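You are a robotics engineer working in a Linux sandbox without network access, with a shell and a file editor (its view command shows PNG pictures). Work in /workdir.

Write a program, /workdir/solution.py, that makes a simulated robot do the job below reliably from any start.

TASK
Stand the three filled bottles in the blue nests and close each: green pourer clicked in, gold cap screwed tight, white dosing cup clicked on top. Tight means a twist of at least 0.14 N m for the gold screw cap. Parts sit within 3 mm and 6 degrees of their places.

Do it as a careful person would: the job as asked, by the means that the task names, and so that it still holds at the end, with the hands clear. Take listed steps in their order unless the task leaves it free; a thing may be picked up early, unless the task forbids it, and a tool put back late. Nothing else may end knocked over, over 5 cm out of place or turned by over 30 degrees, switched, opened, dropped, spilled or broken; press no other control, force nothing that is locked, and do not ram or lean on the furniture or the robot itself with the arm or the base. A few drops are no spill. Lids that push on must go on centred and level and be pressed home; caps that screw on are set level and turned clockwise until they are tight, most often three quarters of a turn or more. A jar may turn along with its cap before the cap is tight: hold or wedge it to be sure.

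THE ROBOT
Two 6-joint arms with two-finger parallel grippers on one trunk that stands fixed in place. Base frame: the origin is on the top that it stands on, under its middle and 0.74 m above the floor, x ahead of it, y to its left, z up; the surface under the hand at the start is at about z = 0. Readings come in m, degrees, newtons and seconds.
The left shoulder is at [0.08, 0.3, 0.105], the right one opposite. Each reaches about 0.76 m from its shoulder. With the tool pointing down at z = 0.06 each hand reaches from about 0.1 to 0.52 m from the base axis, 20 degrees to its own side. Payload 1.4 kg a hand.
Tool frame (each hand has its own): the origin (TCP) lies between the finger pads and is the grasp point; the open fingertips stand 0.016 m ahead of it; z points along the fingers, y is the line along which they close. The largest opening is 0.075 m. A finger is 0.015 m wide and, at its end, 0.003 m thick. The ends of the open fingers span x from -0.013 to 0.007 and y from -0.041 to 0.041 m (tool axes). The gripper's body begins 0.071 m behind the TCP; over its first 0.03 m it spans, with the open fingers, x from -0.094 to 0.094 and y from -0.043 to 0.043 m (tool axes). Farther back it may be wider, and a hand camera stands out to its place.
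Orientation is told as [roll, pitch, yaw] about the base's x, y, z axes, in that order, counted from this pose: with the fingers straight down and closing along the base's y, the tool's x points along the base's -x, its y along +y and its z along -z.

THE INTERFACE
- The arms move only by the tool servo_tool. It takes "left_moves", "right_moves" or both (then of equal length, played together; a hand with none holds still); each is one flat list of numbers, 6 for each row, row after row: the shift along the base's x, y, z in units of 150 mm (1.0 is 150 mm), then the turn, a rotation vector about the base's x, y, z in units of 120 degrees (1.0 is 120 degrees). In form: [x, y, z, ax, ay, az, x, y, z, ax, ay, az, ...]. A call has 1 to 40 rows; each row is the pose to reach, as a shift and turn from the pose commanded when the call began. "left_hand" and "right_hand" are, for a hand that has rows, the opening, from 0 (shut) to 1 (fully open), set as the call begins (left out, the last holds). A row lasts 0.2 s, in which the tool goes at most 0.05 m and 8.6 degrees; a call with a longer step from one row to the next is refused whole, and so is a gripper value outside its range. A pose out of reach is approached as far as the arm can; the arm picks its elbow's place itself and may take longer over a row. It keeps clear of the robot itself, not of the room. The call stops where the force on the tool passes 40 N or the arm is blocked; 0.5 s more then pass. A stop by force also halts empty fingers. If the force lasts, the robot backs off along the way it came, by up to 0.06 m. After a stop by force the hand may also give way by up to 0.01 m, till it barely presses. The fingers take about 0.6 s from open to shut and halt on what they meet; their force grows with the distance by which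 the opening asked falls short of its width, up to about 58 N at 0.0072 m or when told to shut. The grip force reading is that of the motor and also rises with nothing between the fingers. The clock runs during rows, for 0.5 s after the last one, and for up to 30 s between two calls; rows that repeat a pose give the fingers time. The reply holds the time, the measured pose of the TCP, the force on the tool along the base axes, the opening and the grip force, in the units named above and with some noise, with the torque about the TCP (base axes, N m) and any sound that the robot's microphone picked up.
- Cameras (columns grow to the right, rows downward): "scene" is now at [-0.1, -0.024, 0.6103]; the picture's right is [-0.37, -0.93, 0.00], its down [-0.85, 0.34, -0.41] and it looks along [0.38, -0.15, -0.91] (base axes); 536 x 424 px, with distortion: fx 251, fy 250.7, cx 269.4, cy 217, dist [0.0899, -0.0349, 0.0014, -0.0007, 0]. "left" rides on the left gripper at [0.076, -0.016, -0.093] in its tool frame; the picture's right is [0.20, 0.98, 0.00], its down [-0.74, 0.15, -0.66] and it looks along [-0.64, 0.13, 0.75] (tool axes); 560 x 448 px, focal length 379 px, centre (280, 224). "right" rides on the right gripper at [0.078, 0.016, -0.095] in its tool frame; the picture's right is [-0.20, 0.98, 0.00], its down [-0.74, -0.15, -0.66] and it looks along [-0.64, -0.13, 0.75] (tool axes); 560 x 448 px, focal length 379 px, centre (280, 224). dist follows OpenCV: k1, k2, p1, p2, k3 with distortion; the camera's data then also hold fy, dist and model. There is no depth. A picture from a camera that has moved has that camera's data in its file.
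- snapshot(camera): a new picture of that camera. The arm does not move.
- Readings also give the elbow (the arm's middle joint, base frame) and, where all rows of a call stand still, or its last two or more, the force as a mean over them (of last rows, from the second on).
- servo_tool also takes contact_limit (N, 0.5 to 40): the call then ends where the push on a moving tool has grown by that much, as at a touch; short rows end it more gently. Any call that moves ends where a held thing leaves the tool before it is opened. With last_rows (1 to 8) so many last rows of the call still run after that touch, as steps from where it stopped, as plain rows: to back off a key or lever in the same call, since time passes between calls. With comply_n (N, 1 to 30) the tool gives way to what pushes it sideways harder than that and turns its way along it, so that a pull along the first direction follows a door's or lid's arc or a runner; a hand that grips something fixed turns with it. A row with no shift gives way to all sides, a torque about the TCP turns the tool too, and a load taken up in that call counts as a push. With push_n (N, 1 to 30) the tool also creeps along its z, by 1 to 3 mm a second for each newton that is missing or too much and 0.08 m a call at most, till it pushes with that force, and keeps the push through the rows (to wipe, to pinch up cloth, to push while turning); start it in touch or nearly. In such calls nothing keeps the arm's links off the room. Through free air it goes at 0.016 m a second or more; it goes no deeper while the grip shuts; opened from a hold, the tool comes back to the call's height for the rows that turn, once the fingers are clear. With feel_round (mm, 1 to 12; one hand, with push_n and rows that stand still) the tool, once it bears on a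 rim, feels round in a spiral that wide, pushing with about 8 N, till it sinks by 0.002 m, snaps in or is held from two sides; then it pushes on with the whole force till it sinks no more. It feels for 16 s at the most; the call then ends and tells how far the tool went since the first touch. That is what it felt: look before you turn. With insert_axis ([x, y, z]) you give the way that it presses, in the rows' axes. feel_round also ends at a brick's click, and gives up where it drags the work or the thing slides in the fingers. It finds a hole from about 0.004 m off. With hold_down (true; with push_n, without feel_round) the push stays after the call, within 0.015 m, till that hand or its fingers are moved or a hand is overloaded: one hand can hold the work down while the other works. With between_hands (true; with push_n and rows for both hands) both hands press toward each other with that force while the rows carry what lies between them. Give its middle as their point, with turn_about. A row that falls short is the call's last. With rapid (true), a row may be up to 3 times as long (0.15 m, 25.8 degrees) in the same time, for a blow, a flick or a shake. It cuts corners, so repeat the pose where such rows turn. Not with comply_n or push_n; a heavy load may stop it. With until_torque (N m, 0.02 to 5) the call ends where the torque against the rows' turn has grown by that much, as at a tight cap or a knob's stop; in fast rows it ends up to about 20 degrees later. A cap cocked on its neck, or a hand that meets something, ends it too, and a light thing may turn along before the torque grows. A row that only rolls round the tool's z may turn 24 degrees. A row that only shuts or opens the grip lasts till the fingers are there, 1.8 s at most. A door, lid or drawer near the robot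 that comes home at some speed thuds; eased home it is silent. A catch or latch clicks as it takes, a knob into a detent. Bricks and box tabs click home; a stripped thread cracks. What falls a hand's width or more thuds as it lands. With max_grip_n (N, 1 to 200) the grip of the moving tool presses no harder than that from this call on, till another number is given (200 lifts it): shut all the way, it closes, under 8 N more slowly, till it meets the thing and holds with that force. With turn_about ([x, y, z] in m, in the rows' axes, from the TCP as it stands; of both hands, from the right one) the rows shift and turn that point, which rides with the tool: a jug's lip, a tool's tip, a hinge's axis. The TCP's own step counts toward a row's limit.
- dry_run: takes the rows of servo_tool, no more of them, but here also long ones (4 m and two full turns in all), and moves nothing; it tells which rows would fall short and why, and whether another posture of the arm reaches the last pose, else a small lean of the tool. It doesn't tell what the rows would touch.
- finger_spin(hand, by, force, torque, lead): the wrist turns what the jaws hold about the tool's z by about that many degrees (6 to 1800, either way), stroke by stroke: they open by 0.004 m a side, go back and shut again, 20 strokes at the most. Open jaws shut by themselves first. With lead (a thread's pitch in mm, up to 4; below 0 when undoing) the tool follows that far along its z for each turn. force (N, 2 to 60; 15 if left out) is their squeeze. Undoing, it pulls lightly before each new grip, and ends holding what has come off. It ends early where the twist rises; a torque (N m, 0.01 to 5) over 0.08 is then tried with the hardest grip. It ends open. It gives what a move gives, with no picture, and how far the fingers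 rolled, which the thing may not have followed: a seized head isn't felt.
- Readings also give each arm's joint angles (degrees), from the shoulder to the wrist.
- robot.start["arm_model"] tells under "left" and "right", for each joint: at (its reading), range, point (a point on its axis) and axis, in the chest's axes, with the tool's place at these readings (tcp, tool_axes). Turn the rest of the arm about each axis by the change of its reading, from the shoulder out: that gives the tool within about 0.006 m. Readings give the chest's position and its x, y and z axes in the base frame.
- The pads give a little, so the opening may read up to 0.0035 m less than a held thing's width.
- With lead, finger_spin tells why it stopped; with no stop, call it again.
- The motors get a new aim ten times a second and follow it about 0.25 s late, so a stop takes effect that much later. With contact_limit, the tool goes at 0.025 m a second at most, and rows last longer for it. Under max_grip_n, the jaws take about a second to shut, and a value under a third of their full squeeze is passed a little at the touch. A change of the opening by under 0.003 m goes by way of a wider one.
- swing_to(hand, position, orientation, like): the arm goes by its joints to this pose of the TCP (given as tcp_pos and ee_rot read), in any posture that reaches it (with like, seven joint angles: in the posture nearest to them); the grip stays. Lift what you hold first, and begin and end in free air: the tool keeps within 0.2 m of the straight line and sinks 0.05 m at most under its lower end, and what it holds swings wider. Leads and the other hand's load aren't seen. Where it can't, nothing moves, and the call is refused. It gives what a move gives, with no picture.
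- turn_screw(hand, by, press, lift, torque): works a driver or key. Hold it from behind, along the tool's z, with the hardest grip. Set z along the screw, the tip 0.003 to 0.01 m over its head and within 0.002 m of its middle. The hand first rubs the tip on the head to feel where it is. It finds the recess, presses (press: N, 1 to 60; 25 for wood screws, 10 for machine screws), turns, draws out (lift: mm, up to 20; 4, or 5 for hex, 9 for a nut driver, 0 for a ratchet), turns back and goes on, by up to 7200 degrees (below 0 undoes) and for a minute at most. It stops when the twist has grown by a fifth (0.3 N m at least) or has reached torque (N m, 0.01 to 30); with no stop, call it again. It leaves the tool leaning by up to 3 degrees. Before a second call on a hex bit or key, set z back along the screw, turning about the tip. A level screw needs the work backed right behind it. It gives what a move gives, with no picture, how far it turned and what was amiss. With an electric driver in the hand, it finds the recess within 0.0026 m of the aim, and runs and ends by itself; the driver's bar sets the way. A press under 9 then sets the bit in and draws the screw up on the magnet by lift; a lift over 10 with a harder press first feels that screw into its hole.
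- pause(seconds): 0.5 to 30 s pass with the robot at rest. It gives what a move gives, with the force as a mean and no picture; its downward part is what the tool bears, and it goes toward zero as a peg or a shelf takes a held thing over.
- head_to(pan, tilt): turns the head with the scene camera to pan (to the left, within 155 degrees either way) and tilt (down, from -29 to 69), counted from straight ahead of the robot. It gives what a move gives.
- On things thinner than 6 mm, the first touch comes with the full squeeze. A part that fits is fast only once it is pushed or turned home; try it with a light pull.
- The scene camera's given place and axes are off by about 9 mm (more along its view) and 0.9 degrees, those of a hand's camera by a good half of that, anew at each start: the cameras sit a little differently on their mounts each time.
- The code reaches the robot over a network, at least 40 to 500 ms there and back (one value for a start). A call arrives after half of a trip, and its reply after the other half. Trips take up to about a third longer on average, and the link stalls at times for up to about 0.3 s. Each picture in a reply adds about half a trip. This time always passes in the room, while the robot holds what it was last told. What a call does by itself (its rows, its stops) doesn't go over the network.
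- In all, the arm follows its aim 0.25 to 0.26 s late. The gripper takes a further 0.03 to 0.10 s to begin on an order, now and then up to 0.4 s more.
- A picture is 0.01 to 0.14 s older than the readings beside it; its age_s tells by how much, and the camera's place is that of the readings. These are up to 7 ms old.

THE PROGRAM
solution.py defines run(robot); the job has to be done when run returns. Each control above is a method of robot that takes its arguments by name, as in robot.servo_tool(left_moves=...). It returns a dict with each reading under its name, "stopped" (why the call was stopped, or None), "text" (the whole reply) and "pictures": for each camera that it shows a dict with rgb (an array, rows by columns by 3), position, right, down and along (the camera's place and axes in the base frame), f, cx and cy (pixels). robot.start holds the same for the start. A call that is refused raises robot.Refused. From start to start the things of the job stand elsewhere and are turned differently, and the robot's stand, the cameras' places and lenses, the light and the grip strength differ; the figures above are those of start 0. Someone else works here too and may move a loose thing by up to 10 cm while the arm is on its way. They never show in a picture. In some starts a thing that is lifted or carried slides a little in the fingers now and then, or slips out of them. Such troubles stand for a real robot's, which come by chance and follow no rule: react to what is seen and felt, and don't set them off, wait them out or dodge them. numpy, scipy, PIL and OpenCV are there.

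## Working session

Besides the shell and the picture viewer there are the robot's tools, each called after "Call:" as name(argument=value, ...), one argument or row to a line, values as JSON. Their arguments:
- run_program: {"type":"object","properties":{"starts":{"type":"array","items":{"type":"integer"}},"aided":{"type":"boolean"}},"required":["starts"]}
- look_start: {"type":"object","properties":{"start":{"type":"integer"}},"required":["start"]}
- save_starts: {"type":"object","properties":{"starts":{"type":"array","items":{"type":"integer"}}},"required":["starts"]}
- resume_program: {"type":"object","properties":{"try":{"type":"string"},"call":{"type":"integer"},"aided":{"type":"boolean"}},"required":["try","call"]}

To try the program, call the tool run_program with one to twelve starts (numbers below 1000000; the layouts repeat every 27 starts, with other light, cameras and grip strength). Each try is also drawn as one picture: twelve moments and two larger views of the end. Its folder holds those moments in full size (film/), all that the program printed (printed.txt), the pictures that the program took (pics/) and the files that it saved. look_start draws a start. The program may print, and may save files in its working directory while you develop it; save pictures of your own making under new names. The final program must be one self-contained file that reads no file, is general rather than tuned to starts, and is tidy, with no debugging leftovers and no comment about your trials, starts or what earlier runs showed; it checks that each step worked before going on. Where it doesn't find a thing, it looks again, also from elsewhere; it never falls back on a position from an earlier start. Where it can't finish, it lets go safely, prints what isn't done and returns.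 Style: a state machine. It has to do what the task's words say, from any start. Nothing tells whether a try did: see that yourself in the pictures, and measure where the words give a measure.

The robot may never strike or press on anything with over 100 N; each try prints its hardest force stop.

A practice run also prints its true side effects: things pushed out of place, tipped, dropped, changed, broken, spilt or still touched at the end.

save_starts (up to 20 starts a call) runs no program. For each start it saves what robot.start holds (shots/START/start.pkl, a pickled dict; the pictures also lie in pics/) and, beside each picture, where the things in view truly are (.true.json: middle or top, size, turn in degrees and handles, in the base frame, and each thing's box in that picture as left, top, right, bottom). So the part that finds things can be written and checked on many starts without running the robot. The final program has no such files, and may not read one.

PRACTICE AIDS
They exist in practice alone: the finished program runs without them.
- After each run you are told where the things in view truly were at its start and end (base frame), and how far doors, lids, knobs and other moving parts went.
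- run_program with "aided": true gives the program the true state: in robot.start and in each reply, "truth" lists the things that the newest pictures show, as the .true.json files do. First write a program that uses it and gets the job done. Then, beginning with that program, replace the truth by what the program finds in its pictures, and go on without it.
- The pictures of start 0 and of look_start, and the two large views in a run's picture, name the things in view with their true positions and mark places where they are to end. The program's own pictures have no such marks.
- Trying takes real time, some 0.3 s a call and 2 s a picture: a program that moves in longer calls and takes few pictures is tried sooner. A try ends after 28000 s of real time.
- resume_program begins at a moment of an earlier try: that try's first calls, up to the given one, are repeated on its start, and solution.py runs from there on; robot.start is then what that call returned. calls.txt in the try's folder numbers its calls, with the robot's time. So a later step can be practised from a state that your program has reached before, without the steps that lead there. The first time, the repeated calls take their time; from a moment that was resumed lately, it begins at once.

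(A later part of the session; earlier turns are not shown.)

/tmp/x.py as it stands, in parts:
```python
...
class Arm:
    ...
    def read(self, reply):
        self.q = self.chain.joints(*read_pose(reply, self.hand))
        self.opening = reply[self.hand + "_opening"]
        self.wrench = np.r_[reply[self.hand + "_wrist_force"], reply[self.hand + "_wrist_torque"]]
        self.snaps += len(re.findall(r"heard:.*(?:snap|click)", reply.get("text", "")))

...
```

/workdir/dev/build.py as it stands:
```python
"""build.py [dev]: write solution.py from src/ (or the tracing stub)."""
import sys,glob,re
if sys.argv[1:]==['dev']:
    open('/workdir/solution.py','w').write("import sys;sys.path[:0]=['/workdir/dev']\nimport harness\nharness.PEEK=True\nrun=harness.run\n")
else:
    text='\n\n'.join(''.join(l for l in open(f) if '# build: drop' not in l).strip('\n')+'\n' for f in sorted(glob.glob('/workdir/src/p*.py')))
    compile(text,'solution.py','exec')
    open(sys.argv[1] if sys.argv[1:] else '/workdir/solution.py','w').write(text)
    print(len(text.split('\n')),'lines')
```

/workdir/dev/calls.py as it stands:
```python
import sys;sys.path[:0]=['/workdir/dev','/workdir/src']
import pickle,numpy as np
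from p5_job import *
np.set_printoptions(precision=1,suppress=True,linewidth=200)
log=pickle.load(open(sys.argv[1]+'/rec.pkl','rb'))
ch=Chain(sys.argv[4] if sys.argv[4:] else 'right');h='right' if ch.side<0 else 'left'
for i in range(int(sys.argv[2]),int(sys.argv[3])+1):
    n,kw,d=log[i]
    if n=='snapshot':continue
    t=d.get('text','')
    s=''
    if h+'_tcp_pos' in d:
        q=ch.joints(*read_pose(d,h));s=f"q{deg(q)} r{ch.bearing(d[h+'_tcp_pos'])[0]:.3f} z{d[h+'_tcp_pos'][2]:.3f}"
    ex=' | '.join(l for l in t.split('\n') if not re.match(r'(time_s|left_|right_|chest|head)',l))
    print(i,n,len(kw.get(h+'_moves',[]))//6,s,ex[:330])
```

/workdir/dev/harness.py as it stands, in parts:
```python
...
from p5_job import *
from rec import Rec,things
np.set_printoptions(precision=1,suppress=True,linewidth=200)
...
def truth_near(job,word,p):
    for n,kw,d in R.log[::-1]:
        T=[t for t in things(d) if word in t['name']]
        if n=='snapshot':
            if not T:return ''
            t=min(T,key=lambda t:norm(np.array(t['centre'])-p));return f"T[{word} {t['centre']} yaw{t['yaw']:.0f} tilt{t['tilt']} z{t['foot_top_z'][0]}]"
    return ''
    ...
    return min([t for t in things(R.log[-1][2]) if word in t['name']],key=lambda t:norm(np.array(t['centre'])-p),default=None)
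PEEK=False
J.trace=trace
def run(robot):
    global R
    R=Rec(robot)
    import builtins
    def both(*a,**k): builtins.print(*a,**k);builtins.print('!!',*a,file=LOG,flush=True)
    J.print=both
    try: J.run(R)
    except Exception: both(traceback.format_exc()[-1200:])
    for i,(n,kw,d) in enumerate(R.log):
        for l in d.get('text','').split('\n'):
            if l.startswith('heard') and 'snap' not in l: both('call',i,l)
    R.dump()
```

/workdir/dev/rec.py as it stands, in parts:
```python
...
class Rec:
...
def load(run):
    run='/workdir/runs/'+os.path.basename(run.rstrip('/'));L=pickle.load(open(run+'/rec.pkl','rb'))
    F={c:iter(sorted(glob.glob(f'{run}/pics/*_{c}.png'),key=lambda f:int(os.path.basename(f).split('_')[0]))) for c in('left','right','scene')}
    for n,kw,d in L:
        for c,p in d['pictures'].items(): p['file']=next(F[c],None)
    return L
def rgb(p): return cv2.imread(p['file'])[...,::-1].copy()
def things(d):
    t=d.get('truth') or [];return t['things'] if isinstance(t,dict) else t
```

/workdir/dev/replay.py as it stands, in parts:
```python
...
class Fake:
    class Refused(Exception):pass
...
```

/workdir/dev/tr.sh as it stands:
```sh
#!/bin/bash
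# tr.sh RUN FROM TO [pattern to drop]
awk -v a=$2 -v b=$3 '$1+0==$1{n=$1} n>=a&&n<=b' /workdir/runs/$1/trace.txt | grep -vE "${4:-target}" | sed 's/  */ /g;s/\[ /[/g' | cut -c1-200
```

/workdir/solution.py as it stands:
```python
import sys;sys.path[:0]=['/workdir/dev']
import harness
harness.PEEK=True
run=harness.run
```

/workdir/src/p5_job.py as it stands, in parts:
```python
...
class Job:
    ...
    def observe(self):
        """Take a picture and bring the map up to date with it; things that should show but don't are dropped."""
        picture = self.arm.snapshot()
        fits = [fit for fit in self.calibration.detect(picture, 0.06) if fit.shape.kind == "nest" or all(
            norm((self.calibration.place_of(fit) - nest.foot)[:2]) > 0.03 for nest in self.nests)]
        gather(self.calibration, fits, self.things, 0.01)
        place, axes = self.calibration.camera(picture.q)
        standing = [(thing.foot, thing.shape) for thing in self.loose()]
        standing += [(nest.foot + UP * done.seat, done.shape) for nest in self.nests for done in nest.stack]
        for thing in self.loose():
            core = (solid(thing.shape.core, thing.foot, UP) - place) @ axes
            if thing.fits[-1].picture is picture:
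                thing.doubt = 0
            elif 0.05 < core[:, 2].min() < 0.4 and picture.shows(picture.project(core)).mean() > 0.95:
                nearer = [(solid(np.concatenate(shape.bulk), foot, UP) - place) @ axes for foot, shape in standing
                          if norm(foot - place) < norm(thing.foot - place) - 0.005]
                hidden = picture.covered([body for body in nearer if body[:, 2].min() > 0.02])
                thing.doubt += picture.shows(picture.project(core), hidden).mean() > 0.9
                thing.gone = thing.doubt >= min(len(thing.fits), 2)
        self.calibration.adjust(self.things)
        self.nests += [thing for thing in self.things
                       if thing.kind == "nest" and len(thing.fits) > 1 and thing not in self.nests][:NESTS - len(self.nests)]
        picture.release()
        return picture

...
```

```bash
cd /workdir/dev && python calls.py ../runs/032_start55 249 257 left; grep -h "mounted.*pourer" ../runs/032*/trace.txt | sed 's/.*mounted//;s/  */ /g' | awk '{print $NF}' | sort | uniq -c; python - <<'E'
import pickle,glob,collections
C=collections.Counter()
for f in sorted(glob.glob('/workdir/runs/0[23]*/rec.pkl')):
    for i,(n,kw,d) in enumerate(pickle.load(open(f,'rb'))):
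        for l in d.get('text','').split('\n'):
            if l.startswith('heard'):
                C[l]+=1
                if l!='heard: snap':print(f.split('/')[3],i,l)
print(C)
E
./tr.sh 032_start52 325 420 'target|lower|align' | head -50
```

```text
249 servo_tool 4 q[-56.4  -8.2  21.1 -24.9   2.5  12.8] r0.243 z0.126 left joints allow a turn about the tool's z of: [140.0, -110.0]
250 servo_tool 3 q[-56.6  -8.1  22.  -25.9   2.6  12.9] r0.243 z0.121 left joints allow a turn about the tool's z of: [140.0, -110.0]
251 servo_tool 2 q[-56.6  -8.   22.1 -26.    2.6  12.9] r0.243 z0.121 left joints allow a turn about the tool's z of: [140.0, -110.0]
252 servo_tool 7 q[-56.5  -8.   22.3 -26.    2.6  13. ] r0.242 z0.120 left joints allow a turn about the tool's z of: [140.0, -110.0] | heard: snap
253 servo_tool 2 q[-56.5  -8.   22.3 -26.    2.6  13. ] r0.242 z0.120 left joints allow a turn about the tool's z of: [140.0, -110.0] | heard: pop
254 servo_tool 7 q[-56.5  -8.   22.  -25.9   2.6  12.9] r0.243 z0.121 left joints allow a turn about the tool's z of: [140.0, -110.0]
255 servo_tool 3 q[-56.4  -8.1  22.1 -26.    2.5  12.9] r0.243 z0.121 left joints allow a turn about the tool's z of: [140.0, -110.0]
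256 servo_tool 3 q[-56.6  -8.   18.1 -22.5   2.6  13.5] r0.245 z0.138 left joints allow a turn about the tool's z of: [140.0, -110.0]
     35 z0.092]
      1 z0.093]
027_start5 287 heard: pop
032_start55 253 heard: pop
Counter({'heard: snap': 191, 'heard: pop': 2})
 325 512 turned side 1 yaw -24 Tz 0.05 F[1.9 -13.8 -20.2] off [-3. 14.3 -112.7] op 0.0266 T rel 313 bottle 157 tilt 5 z 0.089
 328 517 turned side 9 yaw -24 Tz -0.03 F[-0.5 0.9 -1.2] off [-3.5 0.8 -112.3] op 0.0426 T rel 313 bottle 157 tilt 0 z 0.09
!! tighten: a pose is out of reach
 331 526 == recover screw cap tcp[156.2 -243.3 112.9] bottle0 pourer0 cap2 cup3
 334 532 == inspect screw cap tcp[154.8 -245.4 150.4] bottle0 pourer0 cap2 cup3
 336 533 mounted m0.71 [0.1 -0.1 88.8] own [0.4 0.2 88.1] T[gold [0.155, -0.25, 0.102] yaw-155 tilt0 z0.09]
 336 533 == screw screw cap tcp[152.7 -245.5 150.6] bottle0 pourer0 cap2 cup3
 345 538 range [114.5 -110.5]
 345 538 == tighten screw cap tcp[160.1 -250.2 112.3] bottle0 pourer0 cap2 cup3
 351 538 range [19.5 -120.5]
 357 538 range [119.5 -45.5]
 361 550 turned side -1 yaw 64 Tz -0.09 F[2.1 15.7 -17. ] off [-7.6 -11. -110.4] op 0.0266 T rel 314 bottle 157 tilt 6 z 0.089
 363 562 turned side -1 yaw -9 Tz 0.21 F[0.2 12.6 -17.6] off [-6.1 -10.7 -109.9] op 0.0263 T rel 28 bottle 157 tilt 6 z 0.088
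 366 566 turned side 9 yaw -9 Tz 0.00 F[-0.7 -0.4 1. ] off [-3.9 0.5 -110.8] op 0.0426 T rel 28 bottle 156 tilt 0 z 0.089
 370 576 turned side -1 yaw 64 Tz -0.10 F[0.7 15.8 -19.5] off [-7.2 -11.2 -111.4] op 0.027 T rel 28 bottle 158 tilt 6 z 0.089
 371 580 halt ('stopped in row 10 (right hand): the torque grew by the amount asked; the commanded pose is now the measured one',)
 372 580 turned side -1 yaw 51 Tz 0.02 F[0.8 0. -0.1] off [-3. -7.7 -114.9] op 0.0261 T rel 32 bottle 157 tilt 5 z 0.091
 375 584 turned side 9 yaw 51 Tz -0.02 F[0.2 -0.7 -0.7] off [-3.1 -1.6 -111.4] op 0.0424 T rel 31 bottle 157 tilt 0 z 0.089
 379 591 turned side -1 yaw 51 Tz -0.05 F[1.5 15.3 -23.5] off [-5.3 -10.7 -110.5] op 0.0266 T rel 32 bottle 158 tilt 6 z 0.089
 380 593 halt ('stopped in row 5 (right hand): the torque grew by the amount asked; the commanded pose is now the measured one',)
 381 593 turned side -1 yaw 50 Tz 0.01 F[0.5 0.3 0.7] off [-1.6 -6.6 -114.7] op 0.0267 T rel 31 bottle 156 tilt 5 z 0.091
 384 596 turned side 9 yaw 50 Tz 0.05 F[0.2 -0.1 -1.3] off [-5.1 -3. -111.3] op 0.0421 T rel 31 bottle 156 tilt 0 z 0.089
 384 596 == inspect screw cap tcp[165.8 -248.7 111.2] bottle0 pourer0 cap2 cup3
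 386 598 mounted m0.66 [0.1 -0.1 88. ] own [0.6 0.3 86.9] T[gold [0.156, -0.25, 0.101] yaw125 tilt0 z0.089]
 386 598 == choose screw cap tcp[170.3 -247.3 140.5] bottle0 pourer0 cap2 cup3
 386 598 == approach screw cap tcp[170.3 -247.3 140.5] bottle0 pourer0 cap2 cup3
 392 607 == pick screw cap tcp[206. 33.1 85.4] bottle0 pourer0 cap2 cup3
 394 610 grasp m0.86 s1.00 moved [-0.1 -0. 0.6] in tool [2.6 2.1 22.6] op 0.0521 yaw -15 pitch 0 r 0.365
 400 618 gripped m1.00 s0.58 moved [-0.1 -0.4 0.5] in tool [1.3 -0.1 22.2] op 0.0271 yaw -15 pitch 0 r 0.364
 401 621 == carry screw cap tcp[204.6 33.9 93.9] bottle0 pourer0 cap1 cup3
 405 632 == insert screw cap tcp[163.2 -351.8 144. ] bottle0 pourer0 cap1 cup3
```

```bash
cd /workdir/dev && python - <<'E'
import pickle,glob,collections,re
from rec import *
for f in sorted(glob.glob('/workdir/runs/0[23]*/rec.pkl')):
    L=pickle.load(open(f,'rb'))
    s=[(i,l[7:]) for i,(n,kw,d) in enumerate(L) for l in d.get('text','').split('\n') if l.startswith('heard')]
    if len(s)!=6 and len(L)>500:print(f.split('/')[3],s)
L=pickle.load(open('/workdir/runs/032_start55/rec.pkl','rb'))
for i,(n,kw,d) in enumerate(L):
    if n=='snapshot' and i>180:
        T=[(t['name'][:8],t['centre'],t['foot_top_z'],t['tilt']) for t in things(d) if 'pourer' in t['name'] and t['centre'][2]>.09 and abs(t['centre'][1]-.1)<.01]
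        if T:print(i,T)
for i in (251,252,253,254):print(L[i][2]['text'].replace('\n',' | ')[:420])
print(things(L[257][2])[0])
E
grep -n "== " ../runs/032_start55/trace.txt | sed -n '48,75p' | cut -c1-90; ./tr.sh 027_start5 275 292
```

```text
021_start3 [(256, 'snap'), (313, 'snap'), (355, 'snap'), (984, 'snap'), (1064, 'snap')]
025_start15 [(311, 'snap'), (353, 'snap'), (386, 'snap'), (876, 'snap'), (914, 'snap')]
027_start5 [(184, 'snap'), (214, 'snap'), (248, 'snap'), (287, 'pop'), (407, 'snap'), (712, 'snap'), (749, 'snap'), (784, 'snap')]
032_start55 [(180, 'snap'), (215, 'snap'), (252, 'snap'), (253, 'pop'), (632, 'snap'), (689, 'snap'), (734, 'snap')]
239 [('green po', [0.192, 0.1, 0.122], [0.112, 0.131], 2)]
244 [('green po', [0.196, 0.102, 0.113], [0.103, 0.122], 1)]
248 [('green po', [0.195, 0.101, 0.113], [0.103, 0.122], 1)]
257 [('green po', [0.194, 0.1, 0.102], [0.093, 0.111], 0)]
262 [('green po', [0.194, 0.1, 0.102], [0.093, 0.111], 0)]
264 [('green po', [0.194, 0.1, 0.102], [0.093, 0.111], 0)]
268 [('green po', [0.194, 0.1, 0.102], [0.093, 0.111], 0)]
274 [('green po', [0.194, 0.1, 0.102], [0.093, 0.111], 0)]
277 [('green po', [0.194, 0.1, 0.102], [0.093, 0.111], 0)]
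279 [('green po', [0.194, 0.1, 0.102], [0.093, 0.111], 0)]
289 [('green po', [0.194, 0.1, 0.102], [0.093, 0.111], 0)]
302 [('green po', [0.194, 0.1, 0.102], [0.093, 0.111], 0)]
305 [('green po', [0.194, 0.1, 0.102], [0.093, 0.111], 0)]
308 [('green po', [0.194, 0.1, 0.102], [0.093, 0.111], 0)]
313 [('green po', [0.194, 0.1, 0.102], [0.093, 0.111], 0)]
316 [('green po', [0.194, 0.1, 0.102], [0.093, 0.111], 0)]
319 [('green po', [0.194, 0.1, 0.102], [0.093, 0.111], 0)]
333 [('green po', [0.194, 0.1, 0.102], [0.093, 0.111], 0)]
335 [('green po', [0.194, 0.1, 0.102], [0.093, 0.111], 0)]
338 [('green po', [0.194, 0.1, 0.102], [0.093, 0.111], 0)]
342 [('green po', [0.194, 0.1, 0.102], [0.093, 0.111], 0)]
344 [('green po', [0.194, 0.1, 0.102], [0.093, 0.111], 0)]
347 [('green po', [0.194, 0.1, 0.102], [0.093, 0.111], 0)]
351 [('green po', [0.194, 0.1, 0.102], [0.093, 0.111], 0)]
353 [('green po', [0.194, 0.1, 0.102], [0.093, 0.111], 0)]
356 [('green po', [0.194, 0.1, 0.102], [0.093, 0.111], 0)]
358 [('green po', [0.194, 0.1, 0.102], [0.093, 0.111], 0)]
364 [('green po', [0.194, 0.1, 0.102], [0.093, 0.111], 0)]
366 [('green po', [0.194, 0.1, 0.102], [0.093, 0.111], 0)]
371 [('green po', [0.194, 0.1, 0.102], [0.093, 0.111], 0)]
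377 [('green po', [0.194, 0.1, 0.102], [0.093, 0.111], 0)]
381 [('green po', [0.194, 0.1, 0.102], [0.093, 0.111], 0)]
386 [('green po', [0.194, 0.1, 0.102], [0.093, 0.111], 0)]
391 [('green po', [0.194, 0.1, 0.102], [0.093, 0.111], 0)]
405 [('green po', [0.194, 0.1, 0.102], [0.093, 0.111], 0)]
417 [('green po', [0.194, 0.1, 0.102], [0.093, 0.111], 0)]
420 [('green po', [0.194, 0.1, 0.102], [0.093, 0.111], 0)]
423 [('green po', [0.194, 0.1, 0.102], [0.093, 0.111], 0)]
428 [('green po', [0.194, 0.1, 0.102], [0.093, 0.111], 0)]
431 [('green po', [0.194, 0.1, 0.102], [0.093, 0.111], 0)]
434 [('green po', [0.194, 0.1, 0.102], [0.093, 0.111], 0)]
452 [('green po', [0.194, 0.1, 0.102], [0.093, 0.111], 0)]
454 [('green po', [0.194, 0.1, 0.102], [0.093, 0.111], 0)]
457 [('green po', [0.194, 0.1, 0.102], [0.093, 0.111], 0)]
461 [('green po', [0.194, 0.1, 0.102], [0.093, 0.111], 0)]
463 [('green po', [0.194, 0.1, 0.102], [0.093, 0.111], 0)]
466 [('green po', [0.194, 0.1, 0.102], [0.093, 0.111], 0)]
470 [('green po', [0.194, 0.1, 0.102], [0.093, 0.111], 0)]
472 [('green po', [0.194, 0.1, 0.102], [0.093, 0.111], 0)]
475 [('green po', [0.194, 0.1, 0.102], [0.093, 0.111], 0)]
477 [('green po', [0.194, 0.1, 0.102], [0.093, 0.111], 0)]
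484 [('green po', [0.194, 0.1, 0.102], [0.093, 0.111], 0)]
489 [('green po', [0.194, 0.1, 0.102], [0.093, 0.111], 0)]
493 [('green po', [0.194, 0.1, 0.102], [0.093, 0.111], 0)]
498 [('green po', [0.194, 0.1, 0.102], [0.093, 0.111], 0)]
500 [('green po', [0.194, 0.1, 0.102], [0.093, 0.111], 0)]
504 [('green po', [0.194, 0.1, 0.102], [0.093, 0.111], 0)]
510 [('green po', [0.194, 0.1, 0.102], [0.093, 0.111], 0)]
515 [('green po', [0.194, 0.1, 0.102], [0.093, 0.111], 0)]
529 [('green po', [0.196, 0.101, 0.102], [0.093, 0.111], 0)]
543 [('green po', [0.196, 0.1, 0.102], [0.093, 0.111], 0)]
546 [('green po', [0.196, 0.1, 0.102], [0.093, 0.111], 0)]
549 [('green po', [0.196, 0.1, 0.102], [0.093, 0.111], 0)]
554 [('green po', [0.196, 0.1, 0.102], [0.093, 0.111], 0)]
557 [('green po', [0.196, 0.099, 0.102], [0.093, 0.111], 0)]
560 [('green po', [0.196, 0.101, 0.102], [0.093, 0.111], 0)]
578 [('green po', [0.198, 0.107, 0.103], [0.093, 0.113], 5)]
580 [('green po', [0.203, 0.1, 0.103], [0.093, 0.113], 6)]
583 [('green po', [0.194, 0.101, 0.102], [0.093, 0.111], 0)]
587 [('green po', [0.198, 0.108, 0.103], [0.093, 0.113], 6)]
589 [('green po', [0.201, 0.103, 0.104], [0.094, 0.114], 5)]
592 [('green po', [0.195, 0.1, 0.102], [0.093, 0.111], 0)]
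596 [('green po', [0.201, 0.103, 0.103], [0.093, 0.113], 5)]
598 [('green po', [0.201, 0.103, 0.105], [0.095, 0.115], 5)]
601 [('green po', [0.196, 0.1, 0.102], [0.093, 0.111], 0)]
603 [('green po', [0.196, 0.1, 0.102], [0.093, 0.111], 0)]
608 [('green po', [0.196, 0.1, 0.102], [0.093, 0.111], 0)]
610 [('green po', [0.196, 0.1, 0.102], [0.093, 0.111], 0)]
616 [('green po', [0.196, 0.1, 0.102], [0.093, 0.111], 0)]
622 [('green po', [0.196, 0.1, 0.102], [0.093, 0.111], 0)]
625 [('green po', [0.196, 0.1, 0.102], [0.093, 0.111], 0)]
637 [('green po', [0.196, 0.1, 0.102], [0.093, 0.111], 0)]
643 [('green po', [0.196, 0.1, 0.102], [0.093, 0.111], 0)]
645 [('green po', [0.196, 0.1, 0.102], [0.093, 0.111], 0)]
651 [('green po', [0.196, 0.1, 0.102], [0.093, 0.111], 0)]
657 [('green po', [0.196, 0.1, 0.102], [0.093, 0.111], 0)]
660 [('green po', [0.196, 0.1, 0.102], [0.093, 0.111], 0)]
665 [('green po', [0.196, 0.1, 0.102], [0.093, 0.111], 0)]
669 [('green po', [0.196, 0.1, 0.102], [0.093, 0.111], 0)]
677 [('green po', [0.196, 0.1, 0.102], [0.093, 0.111], 0)]
680 [('green po', [0.196, 0.1, 0.102], [0.093, 0.111], 0)]
694 [('green po', [0.196, 0.1, 0.102], [0.093, 0.111], 0)]
700 [('green po', [0.196, 0.1, 0.102], [0.093, 0.111], 0)]
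702 [('green po', [0.196, 0.1, 0.102], [0.093, 0.111], 0)]
705 [('green po', [0.196, 0.1, 0.102], [0.093, 0.111], 0)]
710 [('green po', [0.196, 0.1, 0.102], [0.093, 0.111], 0)]
715 [('green po', [0.196, 0.1, 0.102], [0.093, 0.111], 0)]
720 [('green po', [0.196, 0.1, 0.102], [0.093, 0.111], 0)]
725 [('green po', [0.196, 0.1, 0.102], [0.093, 0.111], 0)]
739 [('green po', [0.195, 0.1, 0.102], [0.093, 0.111], 0)]
time_s: 360.5 | left_tcp_pos: [0.1919, 0.0955, 0.1209] | left_ee_rot: [-0.2, -12.2, -43.4] | left_wrist_force: [0.5, 0.3, 1.5] | left_wrist_torque: [0.02, 0.04, 0.02] | left_opening: 0.0205 | left_gripper_force: 26.4 | left_joint angles: [56.6, -8.0, 0.0, 112.0, 64.0, 92.5, 12.9] | left_elbow: [0.0514, 0.3144, 0.3678] | right_tcp_pos: [0.128, -0.5517, 0.1657] | right_ee_rot: [-0.2, -0.2, -75.0] | right_wrist_force: [
time_s: 362.6 | left_tcp_pos: [0.1916, 0.0964, 0.1201] | left_ee_rot: [-0.2, -12.0, -43.2] | left_wrist_force: [0.4, -0.2, 8.8] | left_wrist_torque: [-0.02, 0.09, 0.02] | left_opening: 0.0205 | left_gripper_force: 26.2 | left_joint angles: [56.5, -8.0, 0.0, 112.3, 64.0, 92.5, 13.0] | left_elbow: [0.0514, 0.3144, 0.3678] | right_tcp_pos: [0.128, -0.5517, 0.1657] | right_ee_rot: [-0.2, -0.2, -75.0] | right_wrist_force:
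time_s: 363.7 | left_tcp_pos: [0.1916, 0.0964, 0.12] | left_ee_rot: [-0.2, -12.0, -43.2] | left_wrist_force: [1.5, 0.5, 11.0] | left_wrist_torque: [-0.01, 0.09, 0.02] | left_opening: 0.0205 | left_gripper_force: 26.4 | left_joint angles: [56.5, -8.0, 0.0, 112.3, 64.0, 92.5, 13.0] | left_elbow: [0.0514, 0.3144, 0.3678] | right_tcp_pos: [0.128, -0.5517, 0.1657] | right_ee_rot: [-0.2, -0.2, -75.0] | right_wrist_force: [
time_s: 365.9 | left_tcp_pos: [0.1923, 0.0961, 0.1212] | left_ee_rot: [-0.2, -12.2, -43.3] | left_wrist_force: [0.4, 0.2, 0.9] | left_wrist_torque: [0.02, 0.02, 0.01] | left_opening: 0.0205 | left_gripper_force: 26.2 | left_joint angles: [56.4, -8.1, 0.0, 112.1, 64.0, 92.5, 12.8] | left_elbow: [0.0514, 0.3144, 0.3678] | right_tcp_pos: [0.128, -0.5517, 0.1657] | right_ee_rot: [-0.2, -0.2, -75.0] | right_wrist_force: [
{'name': 'filled amber bottle', 'centre': [0.195, 0.2, 0.055], 'size': [0.035, 0.035, 0.093], 'yaw': -120.0, 'tilt': 0, 'foot_top_z': [0.008, 0.101]}
206: 358   532 == approach screw cap tcp[195.6 306.  142.1] bottle0 pourer0 cap2 cup3
207: 364   543 == pick screw cap tcp[ 204.3 -100.1   86.2] bottle0 pourer0 cap2 cup3
210: 372   555 == carry screw cap tcp[ 203.2 -104.9   98.6] bottle0 pourer0 cap1 cup3
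211: 376   564 == insert screw cap tcp[189.6 200.4 144.6] bottle0 pourer0 cap1 cup3
232: 403   597 == inspect screw cap tcp[188.5 201.6 116.9] bottle0 pourer0 cap1 cup3
236: 405   598 == screw screw cap tcp[189.1 202.2 144.5] bottle0 pourer0 cap1 cup3
244: 434   652 == tighten screw cap tcp[190.8 198.9 111.7] bottle0 pourer0 cap1 cup3
259: 475   719 == inspect screw cap tcp[193.5 200.  112.3] bottle0 pourer0 cap1 cup3
263: 477   721 == choose screw cap tcp[196.3 198.8 140.9] bottle0 pourer0 cap1 cup3
264: 477   721 == approach screw cap tcp[196.3 198.8 140.9] bottle0 pourer0 cap1 cup3
266: 484   733 == choose screw cap tcp[ 218.  -167.3   85.7] bottle0 pourer0 cap1 cup3
267: 484   733 == search screw cap tcp[ 218.  -167.3   85.7] bottle0 pourer0 cap1 cup3
268: 493   747 == approach screw cap tcp[105.8 134.6 159.7] bottle0 pourer0 cap2 cup3
269: 498   754 == pick screw cap tcp[154.3 -93.1  86.9] bottle0 pourer0 cap2 cup3
272: 505   764 == carry screw cap tcp[154.3 -89.4  92.1] bottle0 pourer0 cap1 cup3
273: 509   771 == insert screw cap tcp[187.  102.1 140.9] bottle0 pourer0 cap1 cup3
289: 527   799 == inspect screw cap tcp[188.3 102.  112.4] bottle0 pourer0 cap1 cup3
293: 529   801 == screw screw cap tcp[188.2 101.5 142.1] bottle0 pourer0 cap1 cup3
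301: 560   858 == tighten screw cap tcp[190.2  99.2 112.7] bottle0 pourer0 cap1 cup3
316: 601   924 == inspect screw cap tcp[195.1  99.6 110.8] bottle0 pourer0 cap1 cup3
320: 603   926 == choose screw cap tcp[199.6  97.8 140.8] bottle0 pourer0 cap1 cup3
321: 603   926 == approach dosing cup tcp[199.6  97.8 140.8] bottle0 pourer0 cap1 cup3
322: 608   932 == pick dosing cup tcp[257.5 -23.9  84.9] bottle0 pourer0 cap1 cup3
325: 617   946 == carry dosing cup tcp[253.5 -25.8  91. ] bottle0 pourer0 cap1 cup2
326: 621   955 == insert dosing cup tcp[189.6 301.6 145. ] bottle0 pourer0 cap1 cup2
342: 635   972 == inspect dosing cup tcp[190.7 299.  110.2] bottle0 pourer0 cap1 cup2
346: 637   974 == choose dosing cup tcp[191.1 297.8 140.9] bottle0 pourer0 cap1 cup2
347: 637   974 == approach dosing cup tcp[191.1 297.8 140.9] bottle0 pourer0 cap1 cup2
 275 378 align m0.81 err [0.6 0.7 -0.2] held [-0.3 0.2 18. ] ax[14.2 0.1] yaw -14 r 0.155 z 114.1 T[gold [0.196, -0.352, 0.121] yaw-168 tilt10 z0.106]
 280 382 align m0.82 err [-0.9 -0.5 1.1] held [-0.2 0.3 18. ] ax[14.2 0.1] yaw -15 r 0.154 z 115.0 T[gold [0.196, -0.35, 0.122] yaw-168 tilt9 z0.107]
 284 387 lower 105.5 foot 106.5 off[-0.5 0.3] F[-0.1 0.3 0.6] snaps 3
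 285 388 lower 101.0 foot 104.0 off[-0.3 0.9] F[-1.9 -0.2 2.3] snaps 3
 287 394 wiggled 101.0 foot 100.9 off[-0.4 0.1] F[0.7 0.5 1.8] snaps 3
 288 395 lower 96.5 foot 100.0 off[-0.2 -0.2] F[1.8 -0.1 2.6] snaps 3
 290 401 wiggled 96.5 foot 98.8 off[0.7 0.1] F[1.2 -0.3 3.3] snaps 3
 291 402 lower 93.0 foot 98.4 off[0.5 0.3] F[2.3 -0.9 5.7] snaps 3
```

```bash
cd /workdir/dev; python - <<'E'
import pickle,glob,collections,re
from rec import *
C=collections.Counter()
for f in sorted(glob.glob('/workdir/runs/0[23]*/rec.pkl')):
    L=pickle.load(open(f,'rb'))
    for n,kw,d in L:
        if 'heard' in d.get('text',''):C[n]+=1
print(C)
L=pickle.load(open('/workdir/runs/027_start5/rec.pkl','rb'));last=None
for i,(n,kw,d) in enumerate(L):
    if n=='snapshot' and 180<i<440:
        T=[(t['centre'][2],t['foot_top_z'],t['tilt']) for t in things(d) if 'pourer' in t['name'] and t['centre'][2]>.09 and abs(t['centre'][1]+.35)<.02]
        if T and T!=last:print(i,T);last=T
E
./tr.sh 027_start5 292 300;./tr.sh 027_start5 395 412; grep -h -B1 "pressed 11" ../runs/032_start5[3-7]/trace.txt | sed 's/  */ /g' | head -50
```

```text
Counter({'servo_tool': 193})
189 [(0.101, [0.092, 0.11], 0)]
293 [(0.102, [0.093, 0.111], 0)]
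316 [(0.103, [0.093, 0.113], 3)]
326 [(0.102, [0.093, 0.111], 0)]
330 [(0.102, [0.093, 0.111], 1)]
334 [(0.102, [0.093, 0.111], 0)]
377 [(0.102, [0.093, 0.111], 1)]
382 [(0.103, [0.093, 0.112], 2)]
390 [(0.102, [0.093, 0.111], 0)]
395 [(0.102, [0.093, 0.112], 2)]
399 [(0.102, [0.092, 0.112], 3)]
402 [(0.102, [0.093, 0.111], 0)]
410 [(0.101, [0.092, 0.11], 0)]
433 [(0.101, [0.092, 0.11], 1)]
436 [(0.101, [0.092, 0.11], 0)]
 293 404 align m0.80 err [1.4 0.4 5.4] held [-0.4 0.4 18. ] ax[14.2 0.1] yaw -14 r 0.156 z 119.1 T[gold [0.197, -0.353, 0.126] yaw-168 tilt6 z0.113]
 297 407 align m0.73 err [0.2 0.3 -0.5] held [-0.4 0.3 17.9] ax[14.2 0.1] yaw -14 r 0.154 z 113.6 T[gold [0.195, -0.352, 0.121] yaw-168 tilt8 z0.106]
 298 409 lower 105.5 foot 106.1 off[-0.1 0.1] F[0. -1.1 0.6] snaps 3
 299 410 lower 101.0 foot 103.0 off[0.4 0.2] F[0.3 -0.5 1. ] snaps 3
 300 412 lower 96.5 foot 100.5 off[0.3 0.7] F[0.5 0.1 3. ] snaps 3
 395 549 align m0.73 err [-1.3 -0.5 0.8] held [-0.7 0.4 17.7] ax[14.2 0.1] yaw -15 r 0.156 z 114.3 T[gold [0.196, -0.352, 0.121] yaw-169 tilt6 z0.107]
 399 552 align m0.77 err [-1.1 -0.3 -0.5] held [-0.6 0.2 17.7] ax[14.2 0.1] yaw -14 r 0.157 z 113.4 T[gold [0.198, -0.353, 0.121] yaw-169 tilt7 z0.106]
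 402 554 align m0.73 err [0.8 -0.2 -1.9] held [-2.1 0.1 19.6] ax[14.2 0.1] yaw -14 r 0.158 z 111.6 T[gold [0.198, -0.353, 0.121] yaw-168 tilt6 z0.107]
 407 560 lower 105.5 foot 111.2 off[3.5 -0. ] F[-0.1 1.5 3.8] snaps 4
 408 561 == inspect screw cap tcp[211.3 -353.9 127.9] bottle0 pourer0 cap2 cup3
 410 563 mounted m0.79 [0. 0. 92.3] own [-0.1 0.2 92.8] T[gold [0.195, -0.351, 0.106] yaw-172 tilt0 z0.094]
 410 563 == screw screw cap tcp[211.6 -355.2 143.5] bottle0 pourer0 cap2 cup3
 221 314 lower 91.0 foot 92.9 off[ 0.9 -0.1] F[ 0.5 -0.7 2.2] snaps 0
 222 316 pressed 11.0 foot 92.5 off[0.1 0.6] F[-0.1 0.5 7.3] snaps 1
 223 317 pressed 11.0 foot 92.3 off[-0. 0.5] F[-0.5 -0.4 9.5] snaps 1
--
 254 355 lower 91.0 foot 93.2 off[0. 0.2] F[-0.4 0.2 1.9] snaps 1
 255 357 pressed 11.0 foot 92.2 off[-0.7 -0.3] F[-0.1 -0.1 9.5] snaps 2
 256 358 pressed 11.0 foot 92.1 off[-0.7 0.1] F[ 0. -0.7 10.1] snaps 2
--
 293 407 lower 91.0 foot 93.4 off[ 0.4 -0.1] F[ 0.7 -0.4 1.5] snaps 2
 294 408 pressed 11.0 foot 92.4 off[-0. -0.3] F[-0.1 0.5 8.2] snaps 3
 295 409 pressed 11.0 foot 92.3 off[-0. -0.] F[ 0.2 0.5 10.5] snaps 3
--
 197 262 lower 91.0 foot 94.4 off[-1.1 -0.5] F[0.1 0.5 0.6] snaps 0
 198 264 pressed 11.0 foot 91.4 off[-2. -0.8] F[-2.4 1.2 4.2] snaps 1
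 199 265 pressed 11.0 foot 91.2 off[-2.1 -0.7] F[0.1 1.6 9.2] snaps 1
--
 239 310 lower 91.0 foot 93.2 off[0.5 1. ] F[ 0.8 -0.7 1.4] snaps 1
 240 312 pressed 11.0 foot 91.6 off[-0.4 -1. ] F[0.4 0. 7.5] snaps 2
 241 313 pressed 11.0 foot 91.5 off[-0.4 -0.7] F[ 0.9 0.2 10.4] snaps 2
--
 283 364 lower 91.0 foot 92.8 off[ 0.9 -0.7] F[1.9 1.7 0.9] snaps 2
 284 365 pressed 11.0 foot 91.4 off[ 0.6 -2. ] F[ 0.2 -0.8 7.6] snaps 3
 285 366 pressed 11.0 foot 91.3 off[ 0.6 -2.1] F[ 1.1 0.3 10.7] snaps 3
--
 179 263 lower 91.0 foot 93.1 off[0.5 0.5] F[ 0.2 -0.1 2.6] snaps 0
 180 264 pressed 11.0 foot 92.9 off[-0.1 -0.6] F[-0.9 -0.2 9.1] snaps 1
 181 266 pressed 11.0 foot 92.9 off[-0. -0.7] F[ 0.6 -1.1 10.1] snaps 1
--
 214 312 lower 91.0 foot 93.0 off[ 0.1 -0.6] F[-0.8 -0.6 3.8] snaps 1
 215 313 pressed 11.0 foot 92.7 off[-0.7 -0.1] F[-0.4 -0.6 7.5] snaps 2
 216 314 pressed 11.0 foot 92.6 off[-0.7 0.1] F[-0.3 0.5 9.5] snaps 2
--
 251 360 lower 91.0 foot 93.5 off[-0.5 -1.6] F[0.5 0.3 1.5] snaps 2
 252 363 pressed 11.0 foot 92.8 off[-0. -1.1] F[ 0.4 -0.2 8.8] snaps 3
 253 364 pressed 11.0 foot 92.7 off[-0. -1.1] F[ 1.5 0.5 11. ] snaps 3
--
 184 289 lower 91.0 foot 92.4 off[-0.3 0.3] F[0.4 0.3 1.8] snaps 0
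 185 290 pressed 11.0 foot 91.0 off[-1.7 0.2] F[-0.9 -0.9 10.9] snaps 1
 186 292 pressed 11.0 foot 91.0 off[-1.8 0. ] F[ 0.2 -0.3 11.9] snaps 1
--
 226 347 lower 91.0 foot 92.1 off[0.1 0.2] F[ 0.8 -0.1 1.2] snaps 1
 227 348 pressed 11.0 foot 90.7 off[-1.7 -0.6] F[ 0.7 0.6 10.1] snaps 2
 228 350 pressed 11.0 foot 90.6 off[-1.7 -1. ] F[ 2. 3.3 10.9] snaps 2
--
 262 403 lower 91.0 foot 93.1 off[-0.7 -0.5] F[-0.6 0.7 0.9] snaps 2
 263 405 pressed 11.0 foot 90.8 off[-1.5 -2.1] F[-0.1 -0.5 8. ] snaps 3
 264 406 pressed 11.0 foot 90.7 off[-1.6 -2. ] F[-0.2 0.7 10.6] snaps 3
--
 198 279 lower 91.0 foot 92.6 off[ 0.4 -0.2] F[1.5 0.4 2.2] snaps 0
 199 280 pressed 11.0 foot 91.9 off[-1.4 -0.2] F[ 1.2 -0.5 8.1] snaps 1
```

```bash
cd /workdir/dev && python - <<'E'
import pickle,glob,collections,re
for f in sorted(glob.glob('/workdir/runs/0[01]*/rec.pkl')):
    L=pickle.load(open(f,'rb'))
    s=[(i,l[7:]) for i,(n,kw,d) in enumerate(L) for l in d.get('text','').split('\n') if l.startswith('heard')]
    if s:print(f.split('/')[3],s)
E
cat >> rec.py <<'E'
class Replay(Rec):
    """Answers the first calls from a recorded run, then goes on with the live robot."""
    def __init__(s,robot,run,upto):
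        s._r=robot;s.Refused=robot.Refused;s.old=load(run)[:upto+1];s.log=[s.old[0]];s.start=s.full(s.old[0][2]);s.worst=0
    def full(s,d):
        d=dict(d);d['pictures']={c:dict(p,rgb=rgb(p)) for c,p in d['pictures'].items()};return d
    def __getattr__(s,n):
        live=Rec.__getattr__(s,n)
        def f(**kw):
            if len(s.log)>=len(s.old):return live(**kw)
            m,k,d=s.old[len(s.log)];assert m==n,(len(s.log),m,n)
            for key in kw:
                if key.endswith('moves') and (len(kw[key])!=len(k[key]) or np.abs(np.array(kw[key])-k[key]).max()>.01):print('replay differs at',len(s.log))
            s.log.append((m,k,d))
            if 'refused' in d:raise s.Refused(d['refused'])
            return s.full(d)
        return f
E
python - <<'E'
s=open('/workdir/dev/harness.py').read()
s=s.replace("from rec import Rec,things","from rec import Rec,Replay,things").replace("    R=Rec(robot)\n","    R=Replay(robot,*REPLAY) if REPLAY else Rec(robot)\n").replace("PEEK=False","PEEK=False;REPLAY=None")
s=s.replace("if l.startswith('heard') and 'snap' not in l:","if l.startswith('heard') and l!='heard: snap':")
open('/workdir/dev/harness.py','w').write(s)
s=open('/workdir/dev/build.py').read()
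s=s.replace("if sys.argv[1:]==['dev']:","if sys.argv[1:2]==['dev']:").replace('''run=harness.run\\n")''','''run=harness.run\\n"+''.join(l+'\\n' for l in sys.argv[2:]))''')
open('/workdir/dev/build.py','w').write(s)
E
sed -n 250,256p ../runs/032_start55/calls.txt; grep -n "snaps" ../src/*.py
```

```text
250 359.4 s servo_tool
251 360.5 s servo_tool
252 362.6 s servo_tool
253 363.7 s servo_tool
254 365.9 s servo_tool
255 367.4 s servo_tool
256 368.7 s servo_tool
../src/p4_arm.py:20:        self.snaps = 0
../src/p4_arm.py:28:        self.snaps += len(re.findall(r"heard:.*(?:snap|click)", reply.get("text", "")))
../src/p4_arm.py:34:    def snapshot(self):
../src/p4_arm.py:35:        data = self.robot.snapshot(camera=self.hand)["pictures"][self.hand]
../src/p5_job.py:10:    def __init__(self, name, kind, hold, width, entry, inside, seat, squeeze, press, snaps=False):
../src/p5_job.py:14:        self.squeeze, self.press, self.snaps = squeeze, press, snaps
../src/p5_job.py:18:         Part("pourer", "pourer", 28, 20.2, 101, 97.5, 92, squeeze=30, press=11, snaps=True),
../src/p5_job.py:20:         Part("dosing cup", "cup", 22, 33, 113.5, 94, 89.5, squeeze=30, press=15, snaps=True)]
../src/p5_job.py:160:        picture = self.arm.snapshot()
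../src/p5_job.py:246:                pictures.append(arm.snapshot())
../src/p5_job.py:341:        fit = self.calibration.locate(arm.snapshot(), part.shape, foot, 0.008, 0.006)
../src/p5_job.py:349:        fit = self.calibration.locate(arm.snapshot(), part.shape, foot, 0.005, 0.003, lean=part.lean)
../src/p5_job.py:381:            picture = self.arm.snapshot()
../src/p5_job.py:396:        height, wiggles, snaps = part.entry, 2, arm.snaps
../src/p5_job.py:400:            return arm.snaps == snaps and height + lag > part.inside and lag > max(0.002, 0.005 - 0.001 * arm.wrench[2])
../src/p5_job.py:402:        while height > part.seat - 0.001 and arm.snaps == snaps:
../src/p5_job.py:412:        return held.height - spot[2] < part.inside + 0.003 or arm.snaps > snaps
../src/p5_job.py:426:        part, arm, snaps = self.part, self.arm, self.arm.snaps
../src/p5_job.py:434:        for strength in (1, 1.6)[:1 + part.snaps]:
../src/p5_job.py:435:            if arm.snaps == snaps:
../src/p5_job.py:437:        self.felt_home, self.attempts = part is BOTTLE or part.snaps and arm.snaps > snaps, 0
../src/p5_job.py:450:        part, picture = self.part, self.arm.snapshot()
../src/p5_job.py:474:            if self.felt_home and part.snaps:
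../src/p5_job.py:497:        part, arm, snaps = self.part, self.arm, self.arm.snaps
../src/p5_job.py:503:        self.felt_home = arm.snaps > snaps or part is BOTTLE or self.attempts > 2
../src/p5_job.py:598:                    held.gauge(arm.snapshot())
```

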